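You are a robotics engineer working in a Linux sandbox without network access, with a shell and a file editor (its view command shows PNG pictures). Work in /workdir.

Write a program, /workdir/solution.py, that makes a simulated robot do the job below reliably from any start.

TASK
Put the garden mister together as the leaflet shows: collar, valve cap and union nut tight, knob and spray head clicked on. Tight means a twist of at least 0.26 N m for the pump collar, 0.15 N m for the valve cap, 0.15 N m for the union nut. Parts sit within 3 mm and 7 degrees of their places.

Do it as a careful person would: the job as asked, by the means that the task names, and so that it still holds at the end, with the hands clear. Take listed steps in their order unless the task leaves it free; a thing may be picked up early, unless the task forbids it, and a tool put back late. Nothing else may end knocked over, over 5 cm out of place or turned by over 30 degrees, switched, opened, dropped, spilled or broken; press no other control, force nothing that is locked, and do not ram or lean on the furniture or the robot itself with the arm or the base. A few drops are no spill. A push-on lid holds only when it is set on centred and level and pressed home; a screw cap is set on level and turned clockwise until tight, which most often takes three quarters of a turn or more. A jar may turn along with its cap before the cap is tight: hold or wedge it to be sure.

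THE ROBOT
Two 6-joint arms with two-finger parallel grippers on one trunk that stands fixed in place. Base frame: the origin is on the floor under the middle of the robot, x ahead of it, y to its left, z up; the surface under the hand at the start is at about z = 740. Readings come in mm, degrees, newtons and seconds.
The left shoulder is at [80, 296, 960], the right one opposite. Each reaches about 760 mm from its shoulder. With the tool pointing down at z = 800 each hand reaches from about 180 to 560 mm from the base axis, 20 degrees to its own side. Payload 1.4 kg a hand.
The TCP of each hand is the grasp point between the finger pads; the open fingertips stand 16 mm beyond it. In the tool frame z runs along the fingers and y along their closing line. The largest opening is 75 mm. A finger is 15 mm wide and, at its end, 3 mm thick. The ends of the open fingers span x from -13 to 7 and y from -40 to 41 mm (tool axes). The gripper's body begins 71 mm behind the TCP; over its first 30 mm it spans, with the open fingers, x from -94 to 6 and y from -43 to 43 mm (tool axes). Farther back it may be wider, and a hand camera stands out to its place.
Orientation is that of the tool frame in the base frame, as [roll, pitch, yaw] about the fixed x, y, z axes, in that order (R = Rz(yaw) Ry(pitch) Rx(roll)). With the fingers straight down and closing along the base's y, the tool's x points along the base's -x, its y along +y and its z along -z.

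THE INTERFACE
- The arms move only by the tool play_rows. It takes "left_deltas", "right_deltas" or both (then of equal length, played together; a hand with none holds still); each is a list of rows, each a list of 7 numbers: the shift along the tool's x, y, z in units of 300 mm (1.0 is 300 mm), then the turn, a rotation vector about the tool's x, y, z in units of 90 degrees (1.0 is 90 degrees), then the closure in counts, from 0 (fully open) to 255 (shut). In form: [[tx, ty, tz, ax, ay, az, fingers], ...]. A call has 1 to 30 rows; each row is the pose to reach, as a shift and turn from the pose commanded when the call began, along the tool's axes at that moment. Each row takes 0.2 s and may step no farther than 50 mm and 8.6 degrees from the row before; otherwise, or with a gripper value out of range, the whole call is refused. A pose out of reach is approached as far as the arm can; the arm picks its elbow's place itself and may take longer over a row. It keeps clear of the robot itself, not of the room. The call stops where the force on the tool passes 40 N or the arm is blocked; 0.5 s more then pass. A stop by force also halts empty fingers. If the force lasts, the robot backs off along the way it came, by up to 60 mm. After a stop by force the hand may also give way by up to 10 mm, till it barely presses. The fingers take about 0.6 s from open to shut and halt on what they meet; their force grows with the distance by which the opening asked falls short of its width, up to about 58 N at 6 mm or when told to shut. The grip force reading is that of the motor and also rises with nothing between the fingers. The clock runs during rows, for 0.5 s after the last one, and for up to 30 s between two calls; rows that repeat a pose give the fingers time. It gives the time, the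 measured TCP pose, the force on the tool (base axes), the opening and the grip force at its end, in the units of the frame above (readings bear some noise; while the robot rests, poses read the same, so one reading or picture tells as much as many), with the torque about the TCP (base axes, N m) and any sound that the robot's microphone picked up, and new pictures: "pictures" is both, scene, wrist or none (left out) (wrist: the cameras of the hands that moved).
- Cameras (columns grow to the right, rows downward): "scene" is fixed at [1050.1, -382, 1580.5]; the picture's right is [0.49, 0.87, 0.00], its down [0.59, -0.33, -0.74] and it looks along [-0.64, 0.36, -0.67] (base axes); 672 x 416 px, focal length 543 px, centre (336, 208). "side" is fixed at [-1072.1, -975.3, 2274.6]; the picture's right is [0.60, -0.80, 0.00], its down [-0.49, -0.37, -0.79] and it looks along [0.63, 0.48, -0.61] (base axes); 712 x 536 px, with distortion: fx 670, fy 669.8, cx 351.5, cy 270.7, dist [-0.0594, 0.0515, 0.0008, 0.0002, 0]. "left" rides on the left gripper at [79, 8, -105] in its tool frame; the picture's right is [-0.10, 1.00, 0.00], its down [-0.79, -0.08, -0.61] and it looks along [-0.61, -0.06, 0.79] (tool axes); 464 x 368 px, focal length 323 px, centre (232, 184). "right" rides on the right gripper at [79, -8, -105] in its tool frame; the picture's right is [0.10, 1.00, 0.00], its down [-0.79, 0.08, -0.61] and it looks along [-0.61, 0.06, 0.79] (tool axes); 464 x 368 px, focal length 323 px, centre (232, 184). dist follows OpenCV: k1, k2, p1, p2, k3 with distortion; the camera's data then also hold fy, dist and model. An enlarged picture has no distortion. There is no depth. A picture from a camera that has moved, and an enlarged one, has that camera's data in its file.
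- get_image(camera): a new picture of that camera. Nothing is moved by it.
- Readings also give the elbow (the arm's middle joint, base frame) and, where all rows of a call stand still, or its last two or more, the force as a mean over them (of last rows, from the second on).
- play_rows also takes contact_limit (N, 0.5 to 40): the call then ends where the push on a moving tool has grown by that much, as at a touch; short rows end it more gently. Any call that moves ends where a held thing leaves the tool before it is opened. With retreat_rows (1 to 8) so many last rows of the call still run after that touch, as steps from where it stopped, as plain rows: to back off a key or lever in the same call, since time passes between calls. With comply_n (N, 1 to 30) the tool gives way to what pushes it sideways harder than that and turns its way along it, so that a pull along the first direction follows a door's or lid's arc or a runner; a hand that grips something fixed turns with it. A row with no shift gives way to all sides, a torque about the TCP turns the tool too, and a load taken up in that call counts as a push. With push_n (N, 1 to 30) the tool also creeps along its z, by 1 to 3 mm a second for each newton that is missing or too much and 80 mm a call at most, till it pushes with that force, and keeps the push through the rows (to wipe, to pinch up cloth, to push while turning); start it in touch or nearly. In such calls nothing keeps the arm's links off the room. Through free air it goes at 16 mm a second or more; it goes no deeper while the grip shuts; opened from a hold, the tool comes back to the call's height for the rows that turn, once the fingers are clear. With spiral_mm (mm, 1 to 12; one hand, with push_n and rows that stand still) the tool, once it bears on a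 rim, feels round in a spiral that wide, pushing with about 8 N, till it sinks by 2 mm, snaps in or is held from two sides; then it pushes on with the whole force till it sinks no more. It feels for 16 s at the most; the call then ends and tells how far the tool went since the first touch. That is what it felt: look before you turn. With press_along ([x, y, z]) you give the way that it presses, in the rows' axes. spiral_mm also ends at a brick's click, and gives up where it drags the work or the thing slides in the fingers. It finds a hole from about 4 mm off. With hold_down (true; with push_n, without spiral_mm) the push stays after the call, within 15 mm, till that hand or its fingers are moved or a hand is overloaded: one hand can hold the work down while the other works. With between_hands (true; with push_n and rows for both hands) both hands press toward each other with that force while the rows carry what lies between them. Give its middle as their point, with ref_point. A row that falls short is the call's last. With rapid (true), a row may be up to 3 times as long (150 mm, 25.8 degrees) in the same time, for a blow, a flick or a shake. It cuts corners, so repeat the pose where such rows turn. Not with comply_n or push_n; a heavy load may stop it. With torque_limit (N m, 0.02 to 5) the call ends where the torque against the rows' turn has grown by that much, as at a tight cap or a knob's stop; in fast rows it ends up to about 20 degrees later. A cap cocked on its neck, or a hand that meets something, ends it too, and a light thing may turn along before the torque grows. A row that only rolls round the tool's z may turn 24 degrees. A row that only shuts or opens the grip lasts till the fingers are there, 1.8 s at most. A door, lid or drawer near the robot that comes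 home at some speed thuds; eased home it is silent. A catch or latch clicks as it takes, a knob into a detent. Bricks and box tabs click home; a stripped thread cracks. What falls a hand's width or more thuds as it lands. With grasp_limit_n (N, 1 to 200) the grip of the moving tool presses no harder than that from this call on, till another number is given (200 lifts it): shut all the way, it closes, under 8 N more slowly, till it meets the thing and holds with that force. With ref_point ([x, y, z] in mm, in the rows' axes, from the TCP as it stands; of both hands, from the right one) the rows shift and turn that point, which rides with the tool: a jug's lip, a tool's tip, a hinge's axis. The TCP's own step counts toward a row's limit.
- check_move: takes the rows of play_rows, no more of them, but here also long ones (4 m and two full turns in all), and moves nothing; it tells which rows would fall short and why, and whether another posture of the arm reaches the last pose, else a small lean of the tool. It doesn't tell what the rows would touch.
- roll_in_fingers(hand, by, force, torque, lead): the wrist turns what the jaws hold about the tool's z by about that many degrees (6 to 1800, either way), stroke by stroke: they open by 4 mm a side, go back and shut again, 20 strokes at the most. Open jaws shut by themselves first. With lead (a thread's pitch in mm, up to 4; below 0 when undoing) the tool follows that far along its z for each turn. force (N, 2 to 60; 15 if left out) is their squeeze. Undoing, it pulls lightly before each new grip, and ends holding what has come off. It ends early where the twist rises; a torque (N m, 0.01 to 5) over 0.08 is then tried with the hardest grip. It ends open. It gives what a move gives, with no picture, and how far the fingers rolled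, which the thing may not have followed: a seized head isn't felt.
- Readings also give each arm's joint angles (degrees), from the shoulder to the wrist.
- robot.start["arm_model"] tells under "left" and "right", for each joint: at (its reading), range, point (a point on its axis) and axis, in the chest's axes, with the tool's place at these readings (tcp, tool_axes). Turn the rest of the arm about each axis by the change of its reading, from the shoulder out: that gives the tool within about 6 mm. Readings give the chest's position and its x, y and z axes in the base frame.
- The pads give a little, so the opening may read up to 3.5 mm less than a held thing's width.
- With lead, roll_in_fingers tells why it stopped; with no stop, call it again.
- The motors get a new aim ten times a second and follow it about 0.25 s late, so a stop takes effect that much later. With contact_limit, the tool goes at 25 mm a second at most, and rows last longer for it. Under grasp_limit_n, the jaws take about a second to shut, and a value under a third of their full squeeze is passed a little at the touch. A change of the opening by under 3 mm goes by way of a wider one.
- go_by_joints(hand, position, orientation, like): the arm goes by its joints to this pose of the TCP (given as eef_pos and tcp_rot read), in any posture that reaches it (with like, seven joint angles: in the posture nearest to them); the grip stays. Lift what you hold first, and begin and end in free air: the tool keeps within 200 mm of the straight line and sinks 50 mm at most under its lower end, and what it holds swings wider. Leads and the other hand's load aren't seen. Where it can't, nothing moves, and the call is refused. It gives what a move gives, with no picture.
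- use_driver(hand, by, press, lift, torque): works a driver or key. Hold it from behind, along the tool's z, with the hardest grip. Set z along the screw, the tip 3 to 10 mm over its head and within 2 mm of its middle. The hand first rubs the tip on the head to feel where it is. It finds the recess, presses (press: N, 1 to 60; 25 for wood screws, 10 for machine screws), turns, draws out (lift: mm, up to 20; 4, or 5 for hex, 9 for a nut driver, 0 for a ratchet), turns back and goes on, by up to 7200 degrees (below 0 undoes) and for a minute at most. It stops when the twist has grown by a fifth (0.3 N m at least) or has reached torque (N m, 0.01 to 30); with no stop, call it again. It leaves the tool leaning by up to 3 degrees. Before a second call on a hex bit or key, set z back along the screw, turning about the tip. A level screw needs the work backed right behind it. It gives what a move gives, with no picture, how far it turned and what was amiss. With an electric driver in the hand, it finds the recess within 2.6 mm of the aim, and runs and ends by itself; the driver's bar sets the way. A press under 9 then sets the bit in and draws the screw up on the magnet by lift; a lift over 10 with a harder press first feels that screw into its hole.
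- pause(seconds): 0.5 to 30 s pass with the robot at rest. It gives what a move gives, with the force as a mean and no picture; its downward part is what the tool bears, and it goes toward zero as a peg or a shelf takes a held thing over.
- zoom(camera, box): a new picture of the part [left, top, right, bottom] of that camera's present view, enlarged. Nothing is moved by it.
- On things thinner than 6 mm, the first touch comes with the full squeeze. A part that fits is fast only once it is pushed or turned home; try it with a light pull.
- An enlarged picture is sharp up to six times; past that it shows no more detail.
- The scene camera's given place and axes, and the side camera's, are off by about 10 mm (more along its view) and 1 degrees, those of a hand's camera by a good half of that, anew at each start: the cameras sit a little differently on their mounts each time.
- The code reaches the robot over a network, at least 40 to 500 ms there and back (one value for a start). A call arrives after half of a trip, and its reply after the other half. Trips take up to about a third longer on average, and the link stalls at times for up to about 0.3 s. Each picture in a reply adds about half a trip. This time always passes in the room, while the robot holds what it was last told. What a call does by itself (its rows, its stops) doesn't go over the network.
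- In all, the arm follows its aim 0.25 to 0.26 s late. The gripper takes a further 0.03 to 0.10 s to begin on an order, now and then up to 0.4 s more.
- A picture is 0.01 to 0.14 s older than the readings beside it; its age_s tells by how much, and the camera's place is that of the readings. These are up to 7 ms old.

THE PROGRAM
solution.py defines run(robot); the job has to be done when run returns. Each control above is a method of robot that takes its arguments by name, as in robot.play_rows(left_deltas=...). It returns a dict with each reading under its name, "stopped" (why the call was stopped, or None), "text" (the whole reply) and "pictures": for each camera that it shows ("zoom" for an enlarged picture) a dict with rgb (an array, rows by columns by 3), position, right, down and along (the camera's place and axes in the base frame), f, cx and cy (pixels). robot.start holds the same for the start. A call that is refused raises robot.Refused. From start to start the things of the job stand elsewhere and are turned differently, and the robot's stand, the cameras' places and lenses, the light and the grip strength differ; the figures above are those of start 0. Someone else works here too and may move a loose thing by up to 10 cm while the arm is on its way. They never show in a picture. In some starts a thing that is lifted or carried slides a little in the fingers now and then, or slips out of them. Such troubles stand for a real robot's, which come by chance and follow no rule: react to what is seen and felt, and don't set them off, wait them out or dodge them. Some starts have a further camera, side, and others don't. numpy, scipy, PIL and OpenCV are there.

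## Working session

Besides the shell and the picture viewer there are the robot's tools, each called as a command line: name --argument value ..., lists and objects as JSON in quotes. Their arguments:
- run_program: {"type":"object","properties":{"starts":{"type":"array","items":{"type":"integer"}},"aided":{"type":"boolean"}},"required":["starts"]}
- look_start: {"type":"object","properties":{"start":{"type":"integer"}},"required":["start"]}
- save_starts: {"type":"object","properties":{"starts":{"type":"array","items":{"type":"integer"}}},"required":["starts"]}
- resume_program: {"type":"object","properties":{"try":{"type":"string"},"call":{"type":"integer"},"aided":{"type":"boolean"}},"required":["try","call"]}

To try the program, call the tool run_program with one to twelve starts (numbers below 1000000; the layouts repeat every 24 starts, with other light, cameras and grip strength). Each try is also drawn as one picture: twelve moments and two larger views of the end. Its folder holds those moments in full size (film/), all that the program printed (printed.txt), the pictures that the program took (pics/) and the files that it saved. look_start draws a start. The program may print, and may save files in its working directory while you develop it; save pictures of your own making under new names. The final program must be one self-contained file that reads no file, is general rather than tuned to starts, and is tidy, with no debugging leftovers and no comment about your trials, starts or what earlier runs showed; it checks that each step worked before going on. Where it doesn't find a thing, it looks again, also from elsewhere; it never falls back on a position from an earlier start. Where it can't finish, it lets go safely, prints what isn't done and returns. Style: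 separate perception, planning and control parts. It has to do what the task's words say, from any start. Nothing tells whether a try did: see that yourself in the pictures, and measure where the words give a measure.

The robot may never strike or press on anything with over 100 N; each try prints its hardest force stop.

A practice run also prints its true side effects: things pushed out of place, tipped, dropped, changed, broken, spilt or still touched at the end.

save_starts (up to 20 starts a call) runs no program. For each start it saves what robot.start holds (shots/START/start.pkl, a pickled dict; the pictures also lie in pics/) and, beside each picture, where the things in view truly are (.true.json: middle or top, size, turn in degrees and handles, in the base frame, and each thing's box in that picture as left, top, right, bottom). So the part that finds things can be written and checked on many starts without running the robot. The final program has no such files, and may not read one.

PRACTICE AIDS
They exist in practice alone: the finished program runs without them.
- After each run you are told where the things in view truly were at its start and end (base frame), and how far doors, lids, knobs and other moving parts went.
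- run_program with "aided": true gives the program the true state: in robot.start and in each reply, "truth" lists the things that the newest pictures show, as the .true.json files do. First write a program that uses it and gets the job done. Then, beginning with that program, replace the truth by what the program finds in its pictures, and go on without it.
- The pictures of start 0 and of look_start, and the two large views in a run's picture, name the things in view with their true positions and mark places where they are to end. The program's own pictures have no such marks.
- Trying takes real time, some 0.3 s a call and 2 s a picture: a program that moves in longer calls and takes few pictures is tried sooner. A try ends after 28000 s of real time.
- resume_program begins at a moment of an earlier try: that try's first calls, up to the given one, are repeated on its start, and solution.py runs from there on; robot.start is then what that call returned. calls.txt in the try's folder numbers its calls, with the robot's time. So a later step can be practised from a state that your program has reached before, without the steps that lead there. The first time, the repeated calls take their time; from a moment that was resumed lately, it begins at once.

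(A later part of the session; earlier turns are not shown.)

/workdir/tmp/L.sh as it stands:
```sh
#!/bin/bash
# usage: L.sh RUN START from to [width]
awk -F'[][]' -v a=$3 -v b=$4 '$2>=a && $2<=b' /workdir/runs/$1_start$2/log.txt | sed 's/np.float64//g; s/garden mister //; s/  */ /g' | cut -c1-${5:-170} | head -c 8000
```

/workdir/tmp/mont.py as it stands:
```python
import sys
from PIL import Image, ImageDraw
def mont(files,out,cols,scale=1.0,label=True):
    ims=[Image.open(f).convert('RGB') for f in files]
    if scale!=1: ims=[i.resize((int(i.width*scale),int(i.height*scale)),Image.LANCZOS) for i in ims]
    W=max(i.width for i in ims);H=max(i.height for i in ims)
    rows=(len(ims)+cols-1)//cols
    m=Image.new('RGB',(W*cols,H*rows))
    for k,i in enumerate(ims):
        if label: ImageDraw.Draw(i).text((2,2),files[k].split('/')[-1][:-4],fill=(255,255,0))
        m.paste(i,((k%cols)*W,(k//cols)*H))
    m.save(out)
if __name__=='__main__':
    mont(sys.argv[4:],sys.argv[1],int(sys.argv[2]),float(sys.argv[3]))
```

```bash
cd /workdir; cat src/b_parts.py src/p_job.py
```

```text
# ======================================================================================
# Models of the parts
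# ======================================================================================


class Lathe:
    """A solid of revolution about z, given by its profile of (radius, height), the outside running upwards."""

    def __init__(self, *profile, open_ends=False):
        self.profile = np.array(profile, float)
        closed = np.allclose(self.profile[0], self.profile[-1])
        self.rims = self.profile[1:-1] if open_ends else self.profile[:-1] if closed else self.profile

    def blocks(self, eye, points, margin=0.25):
        """Whether the solid lies between the eye and each point."""
        d = unit(eye - points)
        (x, y, z), (dx, dy, dz) = points.T[:, :, None], d.T[:, :, None]
        (r0, z0), (r1, z1) = self.profile[:-1].T, self.profile[1:].T
        with np.errstate(all="ignore"):
            t = (z0 - z) / dz
            r = np.hypot(x + t * dx, y + t * dy)
            hit = (z0 == z1) & (t > margin) & ((r - r0) * (r - r1) < 0)
            slope = (r1 - r0) / (z1 - z0)
            r = r0 + slope * (z - z0)
            a, b = dx ** 2 + dy ** 2 - (slope * dz) ** 2, x * dx + y * dy - r * slope * dz
            root = np.sqrt(b * b - a * (x ** 2 + y ** 2 - r ** 2))
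            for t in ((-b - root) / a, (-b + root) / a):
                hit |= (root > margin * abs(a)) & (t > margin) & ((z + t * dz - z0) * (z + t * dz - z1) <= 0)
        return hit.any(1)

    def edges(self, eye, step):
        """Points and tangents along the rims and the contour lines."""
        found = []
        for r, z in self.rims[self.rims[:, 0] > 0.5]:
            count = int(np.clip(2 * np.pi * r / step, 10, 90))
            angle = bearing(eye) + (np.arange(count) + 0.5) * 2 * np.pi / count
            found.append((r * heading(angle) + z * UP, heading(angle + np.pi / 2)))
        for (r0, z0), (r1, z1) in zip(self.profile[:-1], self.profile[1:]):
            if z1 - z0 > 2.4:
                cosine = (r0 - (r1 - r0) * (z0 - eye[2]) / (z1 - z0)) / (np.hypot(*eye[:2]) + 1e-6)
                for side in (-1, 1) if abs(cosine) < 1 else ():
                    out = heading(bearing(eye) + side * np.arccos(cosine))
                    found += Wire([r0 * out + z0 * UP, r1 * out + z1 * UP]).edges(eye, step)
        return found

    def surface(self, step):
        rings = [a + t * (b - a) for a, b in zip(self.profile[:-1], self.profile[1:])
                 for t in np.arange(0, 1, min(1, step / np.linalg.norm(b - a)))]
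        return np.concatenate([r * heading(np.arange(0, 2 * np.pi, step / max(r, 4))) + z * UP for r, z in rings])


class Coil(Lathe):
    """A tube wound from wire. Its turns show as edges on the side of the eye."""

    def __init__(self, inner, outer, height, pitch):
        super().__init__((inner, 0), (outer, 0), (outer, height), (inner, height), (inner, 0))
        self.ridge, self.rise, self.turns = outer + 0.3, pitch / (2 * np.pi), np.arange(0.9 * pitch, height - pitch / 2, pitch)

    def edges(self, eye, step):
        angles = np.linspace(-70, 70, int(np.clip(15 / step, 5, 30))) * DEG
        arc = self.ridge * heading(bearing(eye) + angles) + np.outer(self.rise * angles, UP)
        return super().edges(eye, step) + [(arc + z * UP, unit(np.gradient(arc, axis=0))) for z in self.turns]


class Wire:
    """A line through corner points that shows as an edge and hides nothing."""

    def __init__(self, corners):
        self.corners = np.array(corners, float)

    def blocks(self, eye, points):
        return np.zeros(len(points), bool)

    def edges(self, eye, step):
        found = []
        for a, b in zip(self.corners[:-1], self.corners[1:]):
            count = int(np.clip(np.linalg.norm(b - a) / step, 1, 45))
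            found.append((a + (np.arange(count)[:, None] + 0.5) / count * (b - a), np.tile(unit(b - a), (count, 1))))
        return found


class Block:
    """The convex hull of some points, which hides things but shows no edges."""

    def __init__(self, corners, margin=0.0):
        hull = ConvexHull(corners)
        self.planes = np.unique(hull.equations.round(5), axis=0) - [0, 0, 0, margin]
        self.triangles = hull.points[hull.simplices]

    def blocks(self, eye, points):
        start = points @ self.planes[:, :3].T + self.planes[:, 3]
        rate = (eye - points) @ self.planes[:, :3].T + 1e-9
        enter = np.where(rate < 0, -start / rate, 0).max(1)
        return enter < np.where(rate > 0, -start / rate, 1).min(1)

    def edges(self, eye, step):
        return []

    def surface(self, step):
        u, v = np.meshgrid(*[np.linspace(0, 1, int(np.ptp(self.triangles, axis=1).max() / step) + 2)] * 2)
        return (np.stack([1 - u, u * v, u * (1 - v)], -1).reshape(-1, 3) @ self.triangles).reshape(-1, 3)


@dataclass
class Body:
    """Shapes, each with its pose in the body, at a pose in the base frame."""

    pieces: list
    pose: np.ndarray

    @property
    def ragged(self):
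        return isinstance(self.pieces[0][0], Coil)

    def blocks(self, eye, points):
        hit = np.zeros(len(points), bool)
        for shape, seat in self.pieces:
            local = invert(self.pose @ seat)
            hit |= shape.blocks(apply(local, eye), apply(local, points))
        return hit

    def about(self, point):
        """The same body with its origin at a point."""
        return Body([(shape, pose(-point) @ self.pose @ seat) for shape, seat in self.pieces], pose(point))

    def outline(self, eye, step):
        """Points and tangents of the edges that the body itself does not hide from the eye."""
        points, tangents = [], []
        for shape, seat in self.pieces:
            T = self.pose @ seat
            for p, t in shape.edges(apply(invert(T), eye), step):
                points.append(apply(T, p))
                tangents.append(t @ T[:3, :3].T)
        points, tangents = np.concatenate(points), np.concatenate(tangents)
        seen = ~self.blocks(eye, points)
        return points[seen], tangents[seen]


@dataclass(eq=False)
class Kind:
    """What a part looks like. Its origin is on its axis at its foot.

    `colours` are rings (radius, height, colour) on the round main shape. A part that is not round has `extras`,
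    further shapes with their poses, and `marks`, coloured points (x, y, z, colour) that tell how it is turned.
    `clarity` is the share of the model's edges that truly show.
    """

    name: str
    shape: Lathe
    colours: list
    extras: list = field(default_factory=list)
    marks: list = field(default_factory=list)
    clarity: float = 1.0

    @property
    def radius(self):
        return self.shape.profile[:, 0].max()

    @property
    def height(self):
        return self.shape.profile[:, 1].max()

    @property
    def centre(self):
        return (self.shape.profile[:, 1].min() + self.height) / 2 * UP

    @cached_property
    def cloud(self):
        """Points all over the part's surface."""
        points = np.concatenate([apply(seat, shape.surface(5)) for shape, seat in self.body(pose()).pieces])
        return thinned(points, 9 if np.ptp(points[:, 0]) > 150 else 4.5)

    def body(self, T):
        return Body([(self.shape, pose())] + self.extras, T)

    def clearing(self, tilt, height):
        """How far above the floor the point of the axis at some height is when the part is tilted."""
        radii, heights = np.vstack([self.shape.profile, [0, 0]]).T
        return (radii * abs(np.sin(tilt)) - (heights - height) * np.cos(tilt)).max()

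    def tilted(self, tilt, spin=0.0):
        """The part's pose when it touches the floor with its middle over the origin."""
        return pose(self.clearing(tilt, self.centre[2]) * UP, about(1, tilt) @ about(2, spin)) @ pose(-self.centre)

    @lru_cache(maxsize=None)
    def settles(self, tilt_deg):
        """The tilt, in whole degrees, at which the part comes to rest when it is let go at another."""
        tilt_deg, balance = min(abs(tilt_deg), 360 - abs(tilt_deg)), self.cloud[:, 2].mean()
        lowest = min((tilt_deg, tilt_deg - 1, tilt_deg + 1), key=lambda tilt: self.clearing(tilt * DEG, balance))
        return tilt_deg if lowest == tilt_deg else self.settles(lowest)

    def surely_settles(self, tilt_deg):
        return self.settles(tilt_deg - 9) == self.settles(tilt_deg) == self.settles(tilt_deg + 9)

    @cached_property
    def rests(self):
        """The tilts, in whole degrees, at which the part may be found after a fall. The spring is alike at both ends."""
        rests = {0} | {self.settles(tilt) for tilt in range(181) if self.surely_settles(tilt)}
        return [0] if self is TANK else sorted(rests - {180} if self is SPRING else rests)


def threaded_port(outer, bore, top):
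    return Lathe((outer, 117), (outer, TANK_TOP), (outer, top - 0.85), (outer - 0.85, top), (bore + 1.1, top),
                 (bore, top - 1.1), (bore, 110), open_ends=True)


TANK_TOP, VALVE, NECK, OUTLET = 118.0, 67.0, 0.0, -67.0
PORTS = {VALVE: threaded_port(10.9, 6.66, 133.8), NECK: threaded_port(25.8, 20.05, 142), OUTLET: threaded_port(10.9, 4.37, 133.8)}
TANK_HULL = [(sx * x, sy * y, z) for sx in (-1, 1) for sy in (-1, 1) for z, inset in ((0, 0), (106, 0), (TANK_TOP - 0.5, 12))
             for x, y in ((98 - inset, 30), (92 - inset, 50 - inset), (70, 58 - inset))]
HANDLE = [box(xs, (-8, 8), zs) for xs, zs in (((-144, -128), (20, 102)), ((-128, -98), (20, 36)), ((-128, -98), (86, 102)))]
NOZZLE = Lathe((5.95, 10), (5.95, 24), (6.45, 24), (6.45, 30), (2.4, 36), (0, 36), open_ends=True)

TANK = Kind("tank", PORTS[NECK], [(23, 142, "white"), (25.8, 131, "white")],
            [(PORTS[x], pose([x, 0, 0])) for x in (VALVE, OUTLET)]
            + [(Block(corners), pose()) for corners in (TANK_HULL, *HANDLE)],
            [(x, y, TANK_TOP, "white") for x in (-82, -42, 42, 82) for y in (-28, 28)]
            + [(x, 0, z, "green") for x, z in ((-110, 98), (-120, 98), (-130, 96), (-139, 82), (-139, 65))])
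PIN = Kind("valve pin", Lathe((0, 0), (6.45, 0), (6.45, 6.4), (2.95, 6.4), (2.95, 36.8), (2, 37.8), (0, 37.8)),
           [(6.45, 3, "red"), (3.5, 0, "red"), (4.7, 6.4, "red"), (2.95, 18, "red"), (2.95, 30, "red")])
SPRING = Kind("valve spring", Coil(4.65, 5.85, 19.3, 2.83),
              [(5.95, 5, "steel"), (5.95, 14, "steel"), (5.3, 19.3, "steel"), (5.3, 0, "steel")], clarity=0.85)
CAP = Kind("valve cap", Lathe((11.5, 0), (14.55, 0), (14.55, 19.9), (13.5, 21), (3.65, 21), (3.65, 18), (11.5, 18), (11.5, 0)),
           [(14.55, 10, "red"), (7, 21, "red"), (11.5, 21, "red"), (13, 0, "red"), (8, 18, "red")])
TUBE = Kind("dip tube", Lathe((0, 0), (4.1, 0), (4.1, 108), (9.55, 108), (9.55, 116.1), (4.3, 116.1), (4.3, 110), (0, 110)),
            [(4.1, z, "white") for z in (45, 65, 85)] + [(7.2, 116.1, "white")])
RISER = Kind("riser pipe", Lathe((0, 0), (3.7, 0), (3.7, 5.5), (9.5, 5.5), (9.5, 8.4), (4.47, 8.4), (4.47, 72.2), (3.28, 73.4),
                                 (0, 73.4)),
             [(7.2, 8.4, "brass")] + [(4.47, z, "brass") for z in (25, 45, 65)])
NUT = Kind("union nut", Lathe((11.5, 0), (14.55, 0), (14.55, 23.85), (13.5, 24.9), (5.1, 24.9), (5.1, 22), (11.5, 22), (11.5, 0)),
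           [(14.55, 12, "black"), (8, 24.9, "black"), (11.5, 24.9, "black"), (13, 0, "black"), (8, 22, "black")])
SEAL = Kind("neck seal", Lathe((18.5, 0), (19.7, 0), (19.7, 3.6), (25.45, 3.6), (25.45, 8.8), (19.6, 8.8), (18.5, 7.7), (18.5, 0)),
            [(22.3, 8.8, "black"), (25.45, 6, "black"), (23, 3.6, "black")], clarity=0.85)
BARREL = Kind("pump barrel", Lathe((0, 0), (18.07, 0), (18.07, 91.5), (25.5, 91.5), (25.5, 99.15), (16.8, 99.15), (15.33, 97.7),
                                   (15.33, 5), (0, 5)),
              [(18.07, 25, "white"), (18.07, 60, "white"), (21, 99.15, "white"), (10, 0, "white")])
PLUNGER = Kind("pump plunger", Lathe((0, 0), (13.9, 0), (14.9, 1), (14.9, 12.85), (6, 12.85), (6, 133.5), (4.5, 135), (0, 135)),
               [(10.5, 12.85, "black"), (9, 0, "black")] + [(6, z, "white") for z in (40, 80, 120)])
BUSH = Kind("guide bush", Lathe((6.35, 0), (15, 0), (15, 7.2), (20, 7.2), (20, 9.8), (11, 9.8), (11, 22), (10, 23), (6.35, 23),
                                (6.35, 0)),
            [(15.5, 9.8, "orange"), (11, 16, "orange"), (8.3, 23, "orange"), (11, 0, "orange"), (18, 7.2, "orange")])
COLLAR = Kind("pump collar", Lathe((26.5, 0), (29.75, 0), (29.75, 27.7), (28.05, 29.4), (11.7, 29.4), (11.7, 26.8), (26.5, 26.8),
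                                   (26.5, 0)),
              [(29.75, 14, "black"), (16, 29.4, "black"), (24, 29.4, "black"), (28, 0, "black"), (19, 26.8, "black")])
HEAD = Kind("spray head", Lathe((4.6, 0), (10.95, 0), (10.95, 26.65), (8, 29.7), (0, 29.7)),
            [(10.95, 8, "green"), (10.95, 20, "green"), (5, 29.7, "green"), (8, 0, "green")],
            [(NOZZLE, pose([0, 0, 20.7], about(1, np.pi / 2)))],
            [(x, 0, 20.7, colour) for x, colour in ((16, "green"), (20, "green"), (27, "brass"), (31, "brass"))])
KNOB = Kind("pump knob", Lathe((6.2, 0), (11, 0), (11, 17.55), (19.95, 17.55), (19.95, 26), (16.45, 29.55), (0, 29.55)),
            [(19.95, 22, "green"), (6, 29.55, "green"), (14, 29.55, "green"), (8.6, 0, "green"), (16, 17.55, "green")])
KINDS = (TANK, PIN, SPRING, CAP, TUBE, RISER, NUT, SEAL, BARREL, PLUNGER, BUSH, COLLAR, HEAD, KNOB)


@dataclass(eq=False)
class Step:
    """A line of the leaflet. Heights of a part are those of its foot above the table."""

    kind: Kind
    port: float        # where along the tank it goes
    seat: float        # its height when home
    low: float         # how near its foot the fingers reach
    width: float       # its width there
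    squeeze: float     # N
    gates: tuple       # the heights at which it has to find its way into or over something
    rest: float = 0    # how far above its seat it comes to rest before it is screwed or clicked on
    twist: float = 0   # N m at which it counts as tight, if it is screwed on
    drop: float = 0    # how far it is left to slide down by itself
    wall: float = 0    # the radius of its wall, if it is so soft that it has to be taken by that

    @property
    def pitch(self):
        """How far a screwed part sinks per radian."""
        return self.rest / THREAD_TURN

    @property
    def clicks(self):
        return self.rest > 0 and not self.twist

    @property
    def set_on(self):
        """How far above its seat it is let go."""
        return self.rest if self.twist else 0

    def place(self, above_seat=0.0):
        """Its pose on the tank."""
        return pose([self.port, 0, self.seat + above_seat], about(2, -np.pi / 2))


THREAD_TURN = 915 * DEG  # from resting on the thread to tight
STEPS = (
    Step(PIN, VALVE, 116, 26, 5.9, 20, (133.8,)),
    Step(SPRING, VALVE, 122.6, 11, 11.9, 12, (153.8, 133.8), drop=4),
    Step(CAP, VALVE, 125.9, 7, 28.5, 25, (136,), 5.1, 0.15),
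    Step(TUBE, OUTLET, 25.8, 109, 19, 25, (133.8,)),
    Step(RISER, OUTLET, 136.6, 45, 8.9, 25, (141.9,)),
    Step(NUT, OUTLET, 125.9, 9, 28.5, 25, (210, 135), 5.1, 0.15),
    Step(SEAL, NECK, 138.4, 4, 7, 12, (142,), wall=22),
    Step(BARREL, NECK, 55.4, 91, 50, 25, (147.2,)),
    Step(PLUNGER, NECK, 59.5, 108, 12, 25, (154.8,)),
    Step(BUSH, NECK, 147.6, 14, 22, 20, (194.5, 154.6)),
    Step(COLLAR, NECK, 131.3, 11, 58.5, 30, (154.8,), 7.8, 0.26),
    Step(HEAD, OUTLET, 196.3, 12, 22, 40, (210,), 6),
    Step(KNOB, NECK, 178, 18, 40, 40, (194.5,), 5),
)




# ======================================================================================
# The job
# ======================================================================================

ATTEMPTS = 9


def sits_well(step, seat, above_seat):
    """Whether a pose on the mister is the right one. It cannot be too low, so that is put down to the picture."""
    off = twist_between(step.place(above_seat), seat)
    return off[2] < 2.5 and np.hypot(*off[:2]) < 3.5 and np.linalg.norm(off[3:]) < 6 * DEG


class Job:
    """Works through the leaflet. What comes next follows from where the part is: lost, loose, held or on the mister."""

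    def __init__(self, robot):
        self.scene = Scene()
        self.link = Link(robot, self.scene)
        self.mover = Mover(self.link, self.scene)
        self.observer = Observer(self.link, self.scene, self.mover)
        self.fitter, self.screwer = Fitter(self.observer), Screwer(self.observer)
        self.done = []
        self.hand = HANDS[0]  # the one that was last at work
        self.takings = 0      # how often the present part has been taken

    def find(self, step):
        """Looks for a lost part. One that was lost over its port may have dropped into its place."""
        scene, port = self.scene, apply(self.scene.tank, [step.port, 0, 0])
        over_port = scene.lost_at is not None and np.linalg.norm((scene.lost_at - port)[:2]) < 25
        if over_port and next(self.observer.seats(self.hand, step, step.set_on), None) is not None:
            scene.fitted[step.kind] = step.place(step.set_on)
        elif self.observer.search([step.kind], scene.lost_at, fallen=True):
            raise Trouble(f"the {step.kind.name} is nowhere to be seen")

    def take(self, step):
        plan = plan_taking(self.scene, step, choosy=not self.takings)
        if not plan or self.takings > 8:
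            raise Trouble(f"there is no way to bring the {step.kind.name} to the mister")
        self.hand = plan.hand
        if isinstance(plan, Raking):
            self.fitter.rake(step.kind, plan)
        else:
            self.fitter.pick(step, plan)
        self.takings += 1

    def deliver(self, step):
        planner, load = CarryPlanner(self.scene, step), self.observer.check_load(self.hand)
        goal = planner.placing(self.hand, load) if load.final else None
        if goal is None:
            self.put_down(planner)
        elif self.fitter.fit(step, self.hand, goal[:3, :3]):
            self.done.append(step)

    def put_down(self, planner):
        goal = planner.putting_down(self.hand, self.mover.loads[self.hand])
        if goal is None:
            raise Trouble(f"there is no place to put the {planner.kind.name} down")
        self.fitter.put_down(self.hand, goal)

    def check_seat(self, step):
        """Looks at a part on the mister. If it has come off, or sits badly and can be taken again, it counts as loose."""
        scene, kind, seat = self.scene, step.kind, None
        above_seat = scene.fitted[kind][2, 3] - step.seat
        for seat in self.observer.seats(self.hand, step, above_seat):
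            if sits_well(step, seat, above_seat):
                return
        if step.twist and above_seat < step.rest - 0.5:
            if seat is not None and seat[2, 3] > step.seat + above_seat + 2.5:
                scene.fitted[kind] = step.place(min(seat[2, 3] - step.seat, step.rest - 1))
                raise Trouble(f"the {kind.name} has not gone down its thread")
        elif self.takings < 3 and (seat is not None or not self.observer.search([kind], scene.tank[:3, 3], fallen=True)):
            del scene.fitted[kind]
            scene.lost_at = apply(scene.tank, [step.port, 0, 0])
            if seat is not None:
                scene.place(kind, scene.tank @ seat)
            raise Trouble(f"the {kind.name} does not sit in its place")

    def finish(self, step):
        self.check_seat(step)
        if step.twist:
            self.hand = self.screwer.screw(step)
            self.check_seat(step)
        self.done.append(step)

    def advance(self, step):
        if self.mover.loads[self.hand]:
            self.deliver(step)
        elif step.kind in self.scene.fitted:
            self.finish(step)
        elif step.kind in self.scene.loose:
            self.take(step)
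        else:
            self.find(step)

    def recover(self):
        """Notices a part that has left the fingers, and looks for the tank if that may be to blame."""
        hand, load = self.hand, self.mover.loads[self.hand]
        if load:
            self.link.stay(hand, 4)
            if not self.mover.grips(hand, load.width):
                self.scene.lose(load.kind, np.append(apply(self.link.tool(hand) @ load.grip, load.kind.centre)[:2], TABLE_Z))
                self.mover.let_go(hand, load.width + 9)
        if load or self.scene.fitted.keys() - {step.kind for step in self.done}:
            self.observer.find_tank()

    def complete(self, step):
        self.takings, self.scene.lost_at = 0, None
        for attempt in range(ATTEMPTS):
            try:
                if attempt:
                    self.recover()
                while step not in self.done:
                    self.advance(step)
                return
            except Trouble as trouble:
                print(f"Trouble: {trouble}.")
        raise Trouble(f"the {step.kind.name} could not be fitted")

    def stand_down(self, step):
        """Puts down what is still held and takes both arms away."""
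        if self.mover.loads[self.hand]:
            self.put_down(CarryPlanner(self.scene, step))
        for hand in (self.hand, other(self.hand)):
            self.mover.park(hand)


def run(robot):
    job, step = Job(robot), STEPS[0]
    try:
        job.observer.survey()
        for step in STEPS:
            job.complete(step)
    except (Trouble, robot.Refused) as trouble:
        print(f"Giving up: {trouble}.")
    try:
        job.stand_down(step)
    except (Trouble, robot.Refused) as trouble:
        print(f"The arms could not be cleared away: {trouble}.")
    left = [step.kind.name for step in STEPS if step not in job.done]
    print(f"Not done: {', '.join(left)}." if left else "The mister is put together.")
```

```bash
cd /workdir; ls runs/039_start24/ov | awk -F_ '$1>=855 && $1<=900' | tr '\n' ' '; tmp/L.sh 039 24 855 900 170 | head -90
```

```text
0861_4.jpg 0862_5.jpg 0864_6.jpg 0865_7.jpg 0868_8.jpg 0869_9.jpg 0871_0.jpg 0873_1.jpg 0880_2.jpg 0886_3.jpg 0887_4.jpg 0892_5.jpg 0894_0.jpg 0894_1.jpg 0894_2.jpg 0894_3.jpg 0894_4.jpg 0894_5.jpg 0894_6.jpg 0894_7.jpg 0894_8.jpg 0894_9.jpg 0900_6.jpg 0900_7.jpg [855] turned 69 to go 7 [-0.03, 0.0, 0.03, 0.0, -0.01, 0.1, 0.18, 0.22, 0.28, 0.4, 0.47] idle 0.06 pin [ 0.2 1.1 -2.4]
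[861] inspect left tank [463.4 181.8 740. ] 0.50/0.8 [-2.1 -2.3 -0.2]
[862] SEAT pump collar 0.61/0.8 [-0.1 -0.1 0.2] true -0.3 0 
[862] DONE pump collar 548s clock 1443.7 tank ([436.0, 172.0, 811.0], 13.0) 
[862] checkpoint collar
[862] ===== spray head ('right', 0, 0, -0.0, False) at [ 451. -223.6 758.8] tilt 0 true ([514.0, -186.0, 759.0], [744.0, 774.0], 118.0, 0) 3s
[864] inspect right spray head [ 451. -223.6 744. ] 0.01/1.0 REJECT
[865] inspect right spray head [ 451. -223.6 744. ] 0.04/0.8 REJECT
[865] TROUBLE the spray head is not where it was ([514.0, -186.0, 759.0], [744.0, 774.0], 118.0, 0)
[868] inspect right spray head [ 505.4 -190.3 742. ] 0.48/0.6 [-0.6 -2.4 2. ]
[868] hint spray head 0.49 [ 505.4 -190.3 756.9] tilt 0 -> ((0.48), array([ 504.9, -192.7, 758.8]), 0)
[869] inspect right spray head [ 503.1 -193.2 771.7] 0.66/0.4 [ 1.6 0.3 -0.6]
[869] hint spray head 0.53 [ 503.1 -193.2 756.9] tilt 180 -> None
[869] SEARCH ['spray head'] missing [] 3 calls 3s true ([514.0, -186.0, 759.0], [744.0, 774.0], 118.0, 0)
[869] ===== spray head ('right', 50, 0, -2.5, True) at [ 505. -192.6 758.9] tilt 0 true ([514.0, -186.0, 759.0], [744.0, 774.0], 118.0, 0) 3s
[871] inspect right spray head [ 505. -192.6 744. ] 0.49/1.0 [ 1.3 0.8 -0.7]
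[873] inspect right spray head [ 506.2 -191.8 743.3] 0.49/1.0 [-0.1 1.9 -0.8]
[877] grip right 20.4 {'grasp_limit_n': 40} 38.9 [-0.5 -0.2 2.1]
[880] load spray head 0.45/0.9 0.30/0.8 [0. 0. 0.] [-0. -0. -0.] w 20.4 true ([516.0, -187.0, 787.0], [772.0, 802.0], 119.0, 1)
[882] TROUBLE there is no free way for the arm ([399.0, 178.0, 990.0], [974.0, 1005.0], 176.0, 1)
[886] inspect left tank [460.5 179.9 740. ] 0.57/0.4 [1.7 0.9 1.3]
[887] load spray head 0.50/0.9 0.42/0.9 [-0.2 0.3 2. ] [-0.2 1.8 -0.1] w 20.4 true ([399.0, 179.0, 989.0], [973.0, 1004.0], 176.0, 1)
[891] WATCH spray head ['right', 'left'] None
[892] load spray head 0.53/0.9 0.47/0.9 [-0.3 -0.1 0. ] [ 0.1 -0.1 -0.1] w 20.4 true ([395.0, 177.0, 984.0], [969.0, 1000.0], 176.0, 1)
[894] align None right 0.65/0.2 0.65/0.9 left 0.54/0.7 0.51/0.7 [ 0.3 1. -2.5 0. -0.1 0.3] [-1.1 -0.8 0.2 0.4 0. -0. ] [ -1.3 0.4 -0.3 0.3 0.2 -11.5]
[894] align None right 0.65/0.2 0.61/0.8 left 0.54/0.7 0.51/0.7 [ 0.3 0.9 -2.5 0. -0.1 0.4] [-1.1 -0.8 0.2 0.4 0. -0. ] [-1.3 0.3 -0.3 0.3 0.3 -4.8]
[894] align None right 0.65/0.2 0.39/0.9 left 0.54/0.7 0.41/0.6 [ 0.3 1.2 -2.5 0.1 -0.1 0.1] [-1.2 -0.9 0.2 0.4 -0.1 0. ] [-0.7 0.5 -0.4 -0.3 -2.3 0.2]
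[894] align None right 0.65/0.2 0.60/0.8 left 0.54/0.7 0.51/0.7 [ 0.3 0.7 -2.4 0. -0.1 0.5] [-1. -0.8 0.2 0.4 0. -0.1] [-1.5 0.1 -0.3 0.2 0. 1.2]
[894] align None right 0.65/0.2 0.58/0.9 left 0.54/0.7 0.46/0.6 [ 0.3 0.9 -2.5 0. -0.1 0.2] [-1.3 -0.9 0.3 0.4 -0. 0. ] [-1.1 0.8 -0.2 0.2 0.2 4. ]
[900] align 955.0 right 0.94/0.0 0.60/0.9 left 0.48/0.4 0.50/0.6 [-0.3 0.3 -2.6 0.2 -0.2 0.4] [-1.4 -1.4 0.7 0.5 -0. 0.1] [ -1.8 0.7 -0. 0.2 -0. -11.4]
```

```bash
cd /workdir; rm -f tmp/v.png; O=runs/039_start24/ov; python3 tmp/mont.py tmp/v.png 3 0.9 $O/0868_8.jpg $O/0871_0.jpg $O/0873_1.jpg $O/0880_2.jpg $O/0887_4.jpg $O/0894_1.jpg; ls runs/039_start24/ runs/039_start24/pics | head -40; ls runs/039_start24/pics | wc -l
```

```text
runs/039_start24/:
calls.txt
ck_barrel.pkl
ck_bush.pkl
ck_cap.pkl
ck_collar.pkl
ck_head.pkl
ck_knob.pkl
ck_nut.pkl
ck_pin.pkl
ck_pipe.pkl
ck_plunger.pkl
ck_seal.pkl
ck_spring.pkl
ck_survey.pkl
ck_tube.pkl
film
film.png
log.txt
ov
pics
printed.txt
solution.py

runs/039_start24/pics:
000_left.json
000_left.png
000_right.json
000_right.png
000_scene.json
000_scene.png
000_side.json
000_side.png
002_left.json
002_left.png
003_right.json
003_right.png
006_left.json
006_left.png
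007_right.json
514
```

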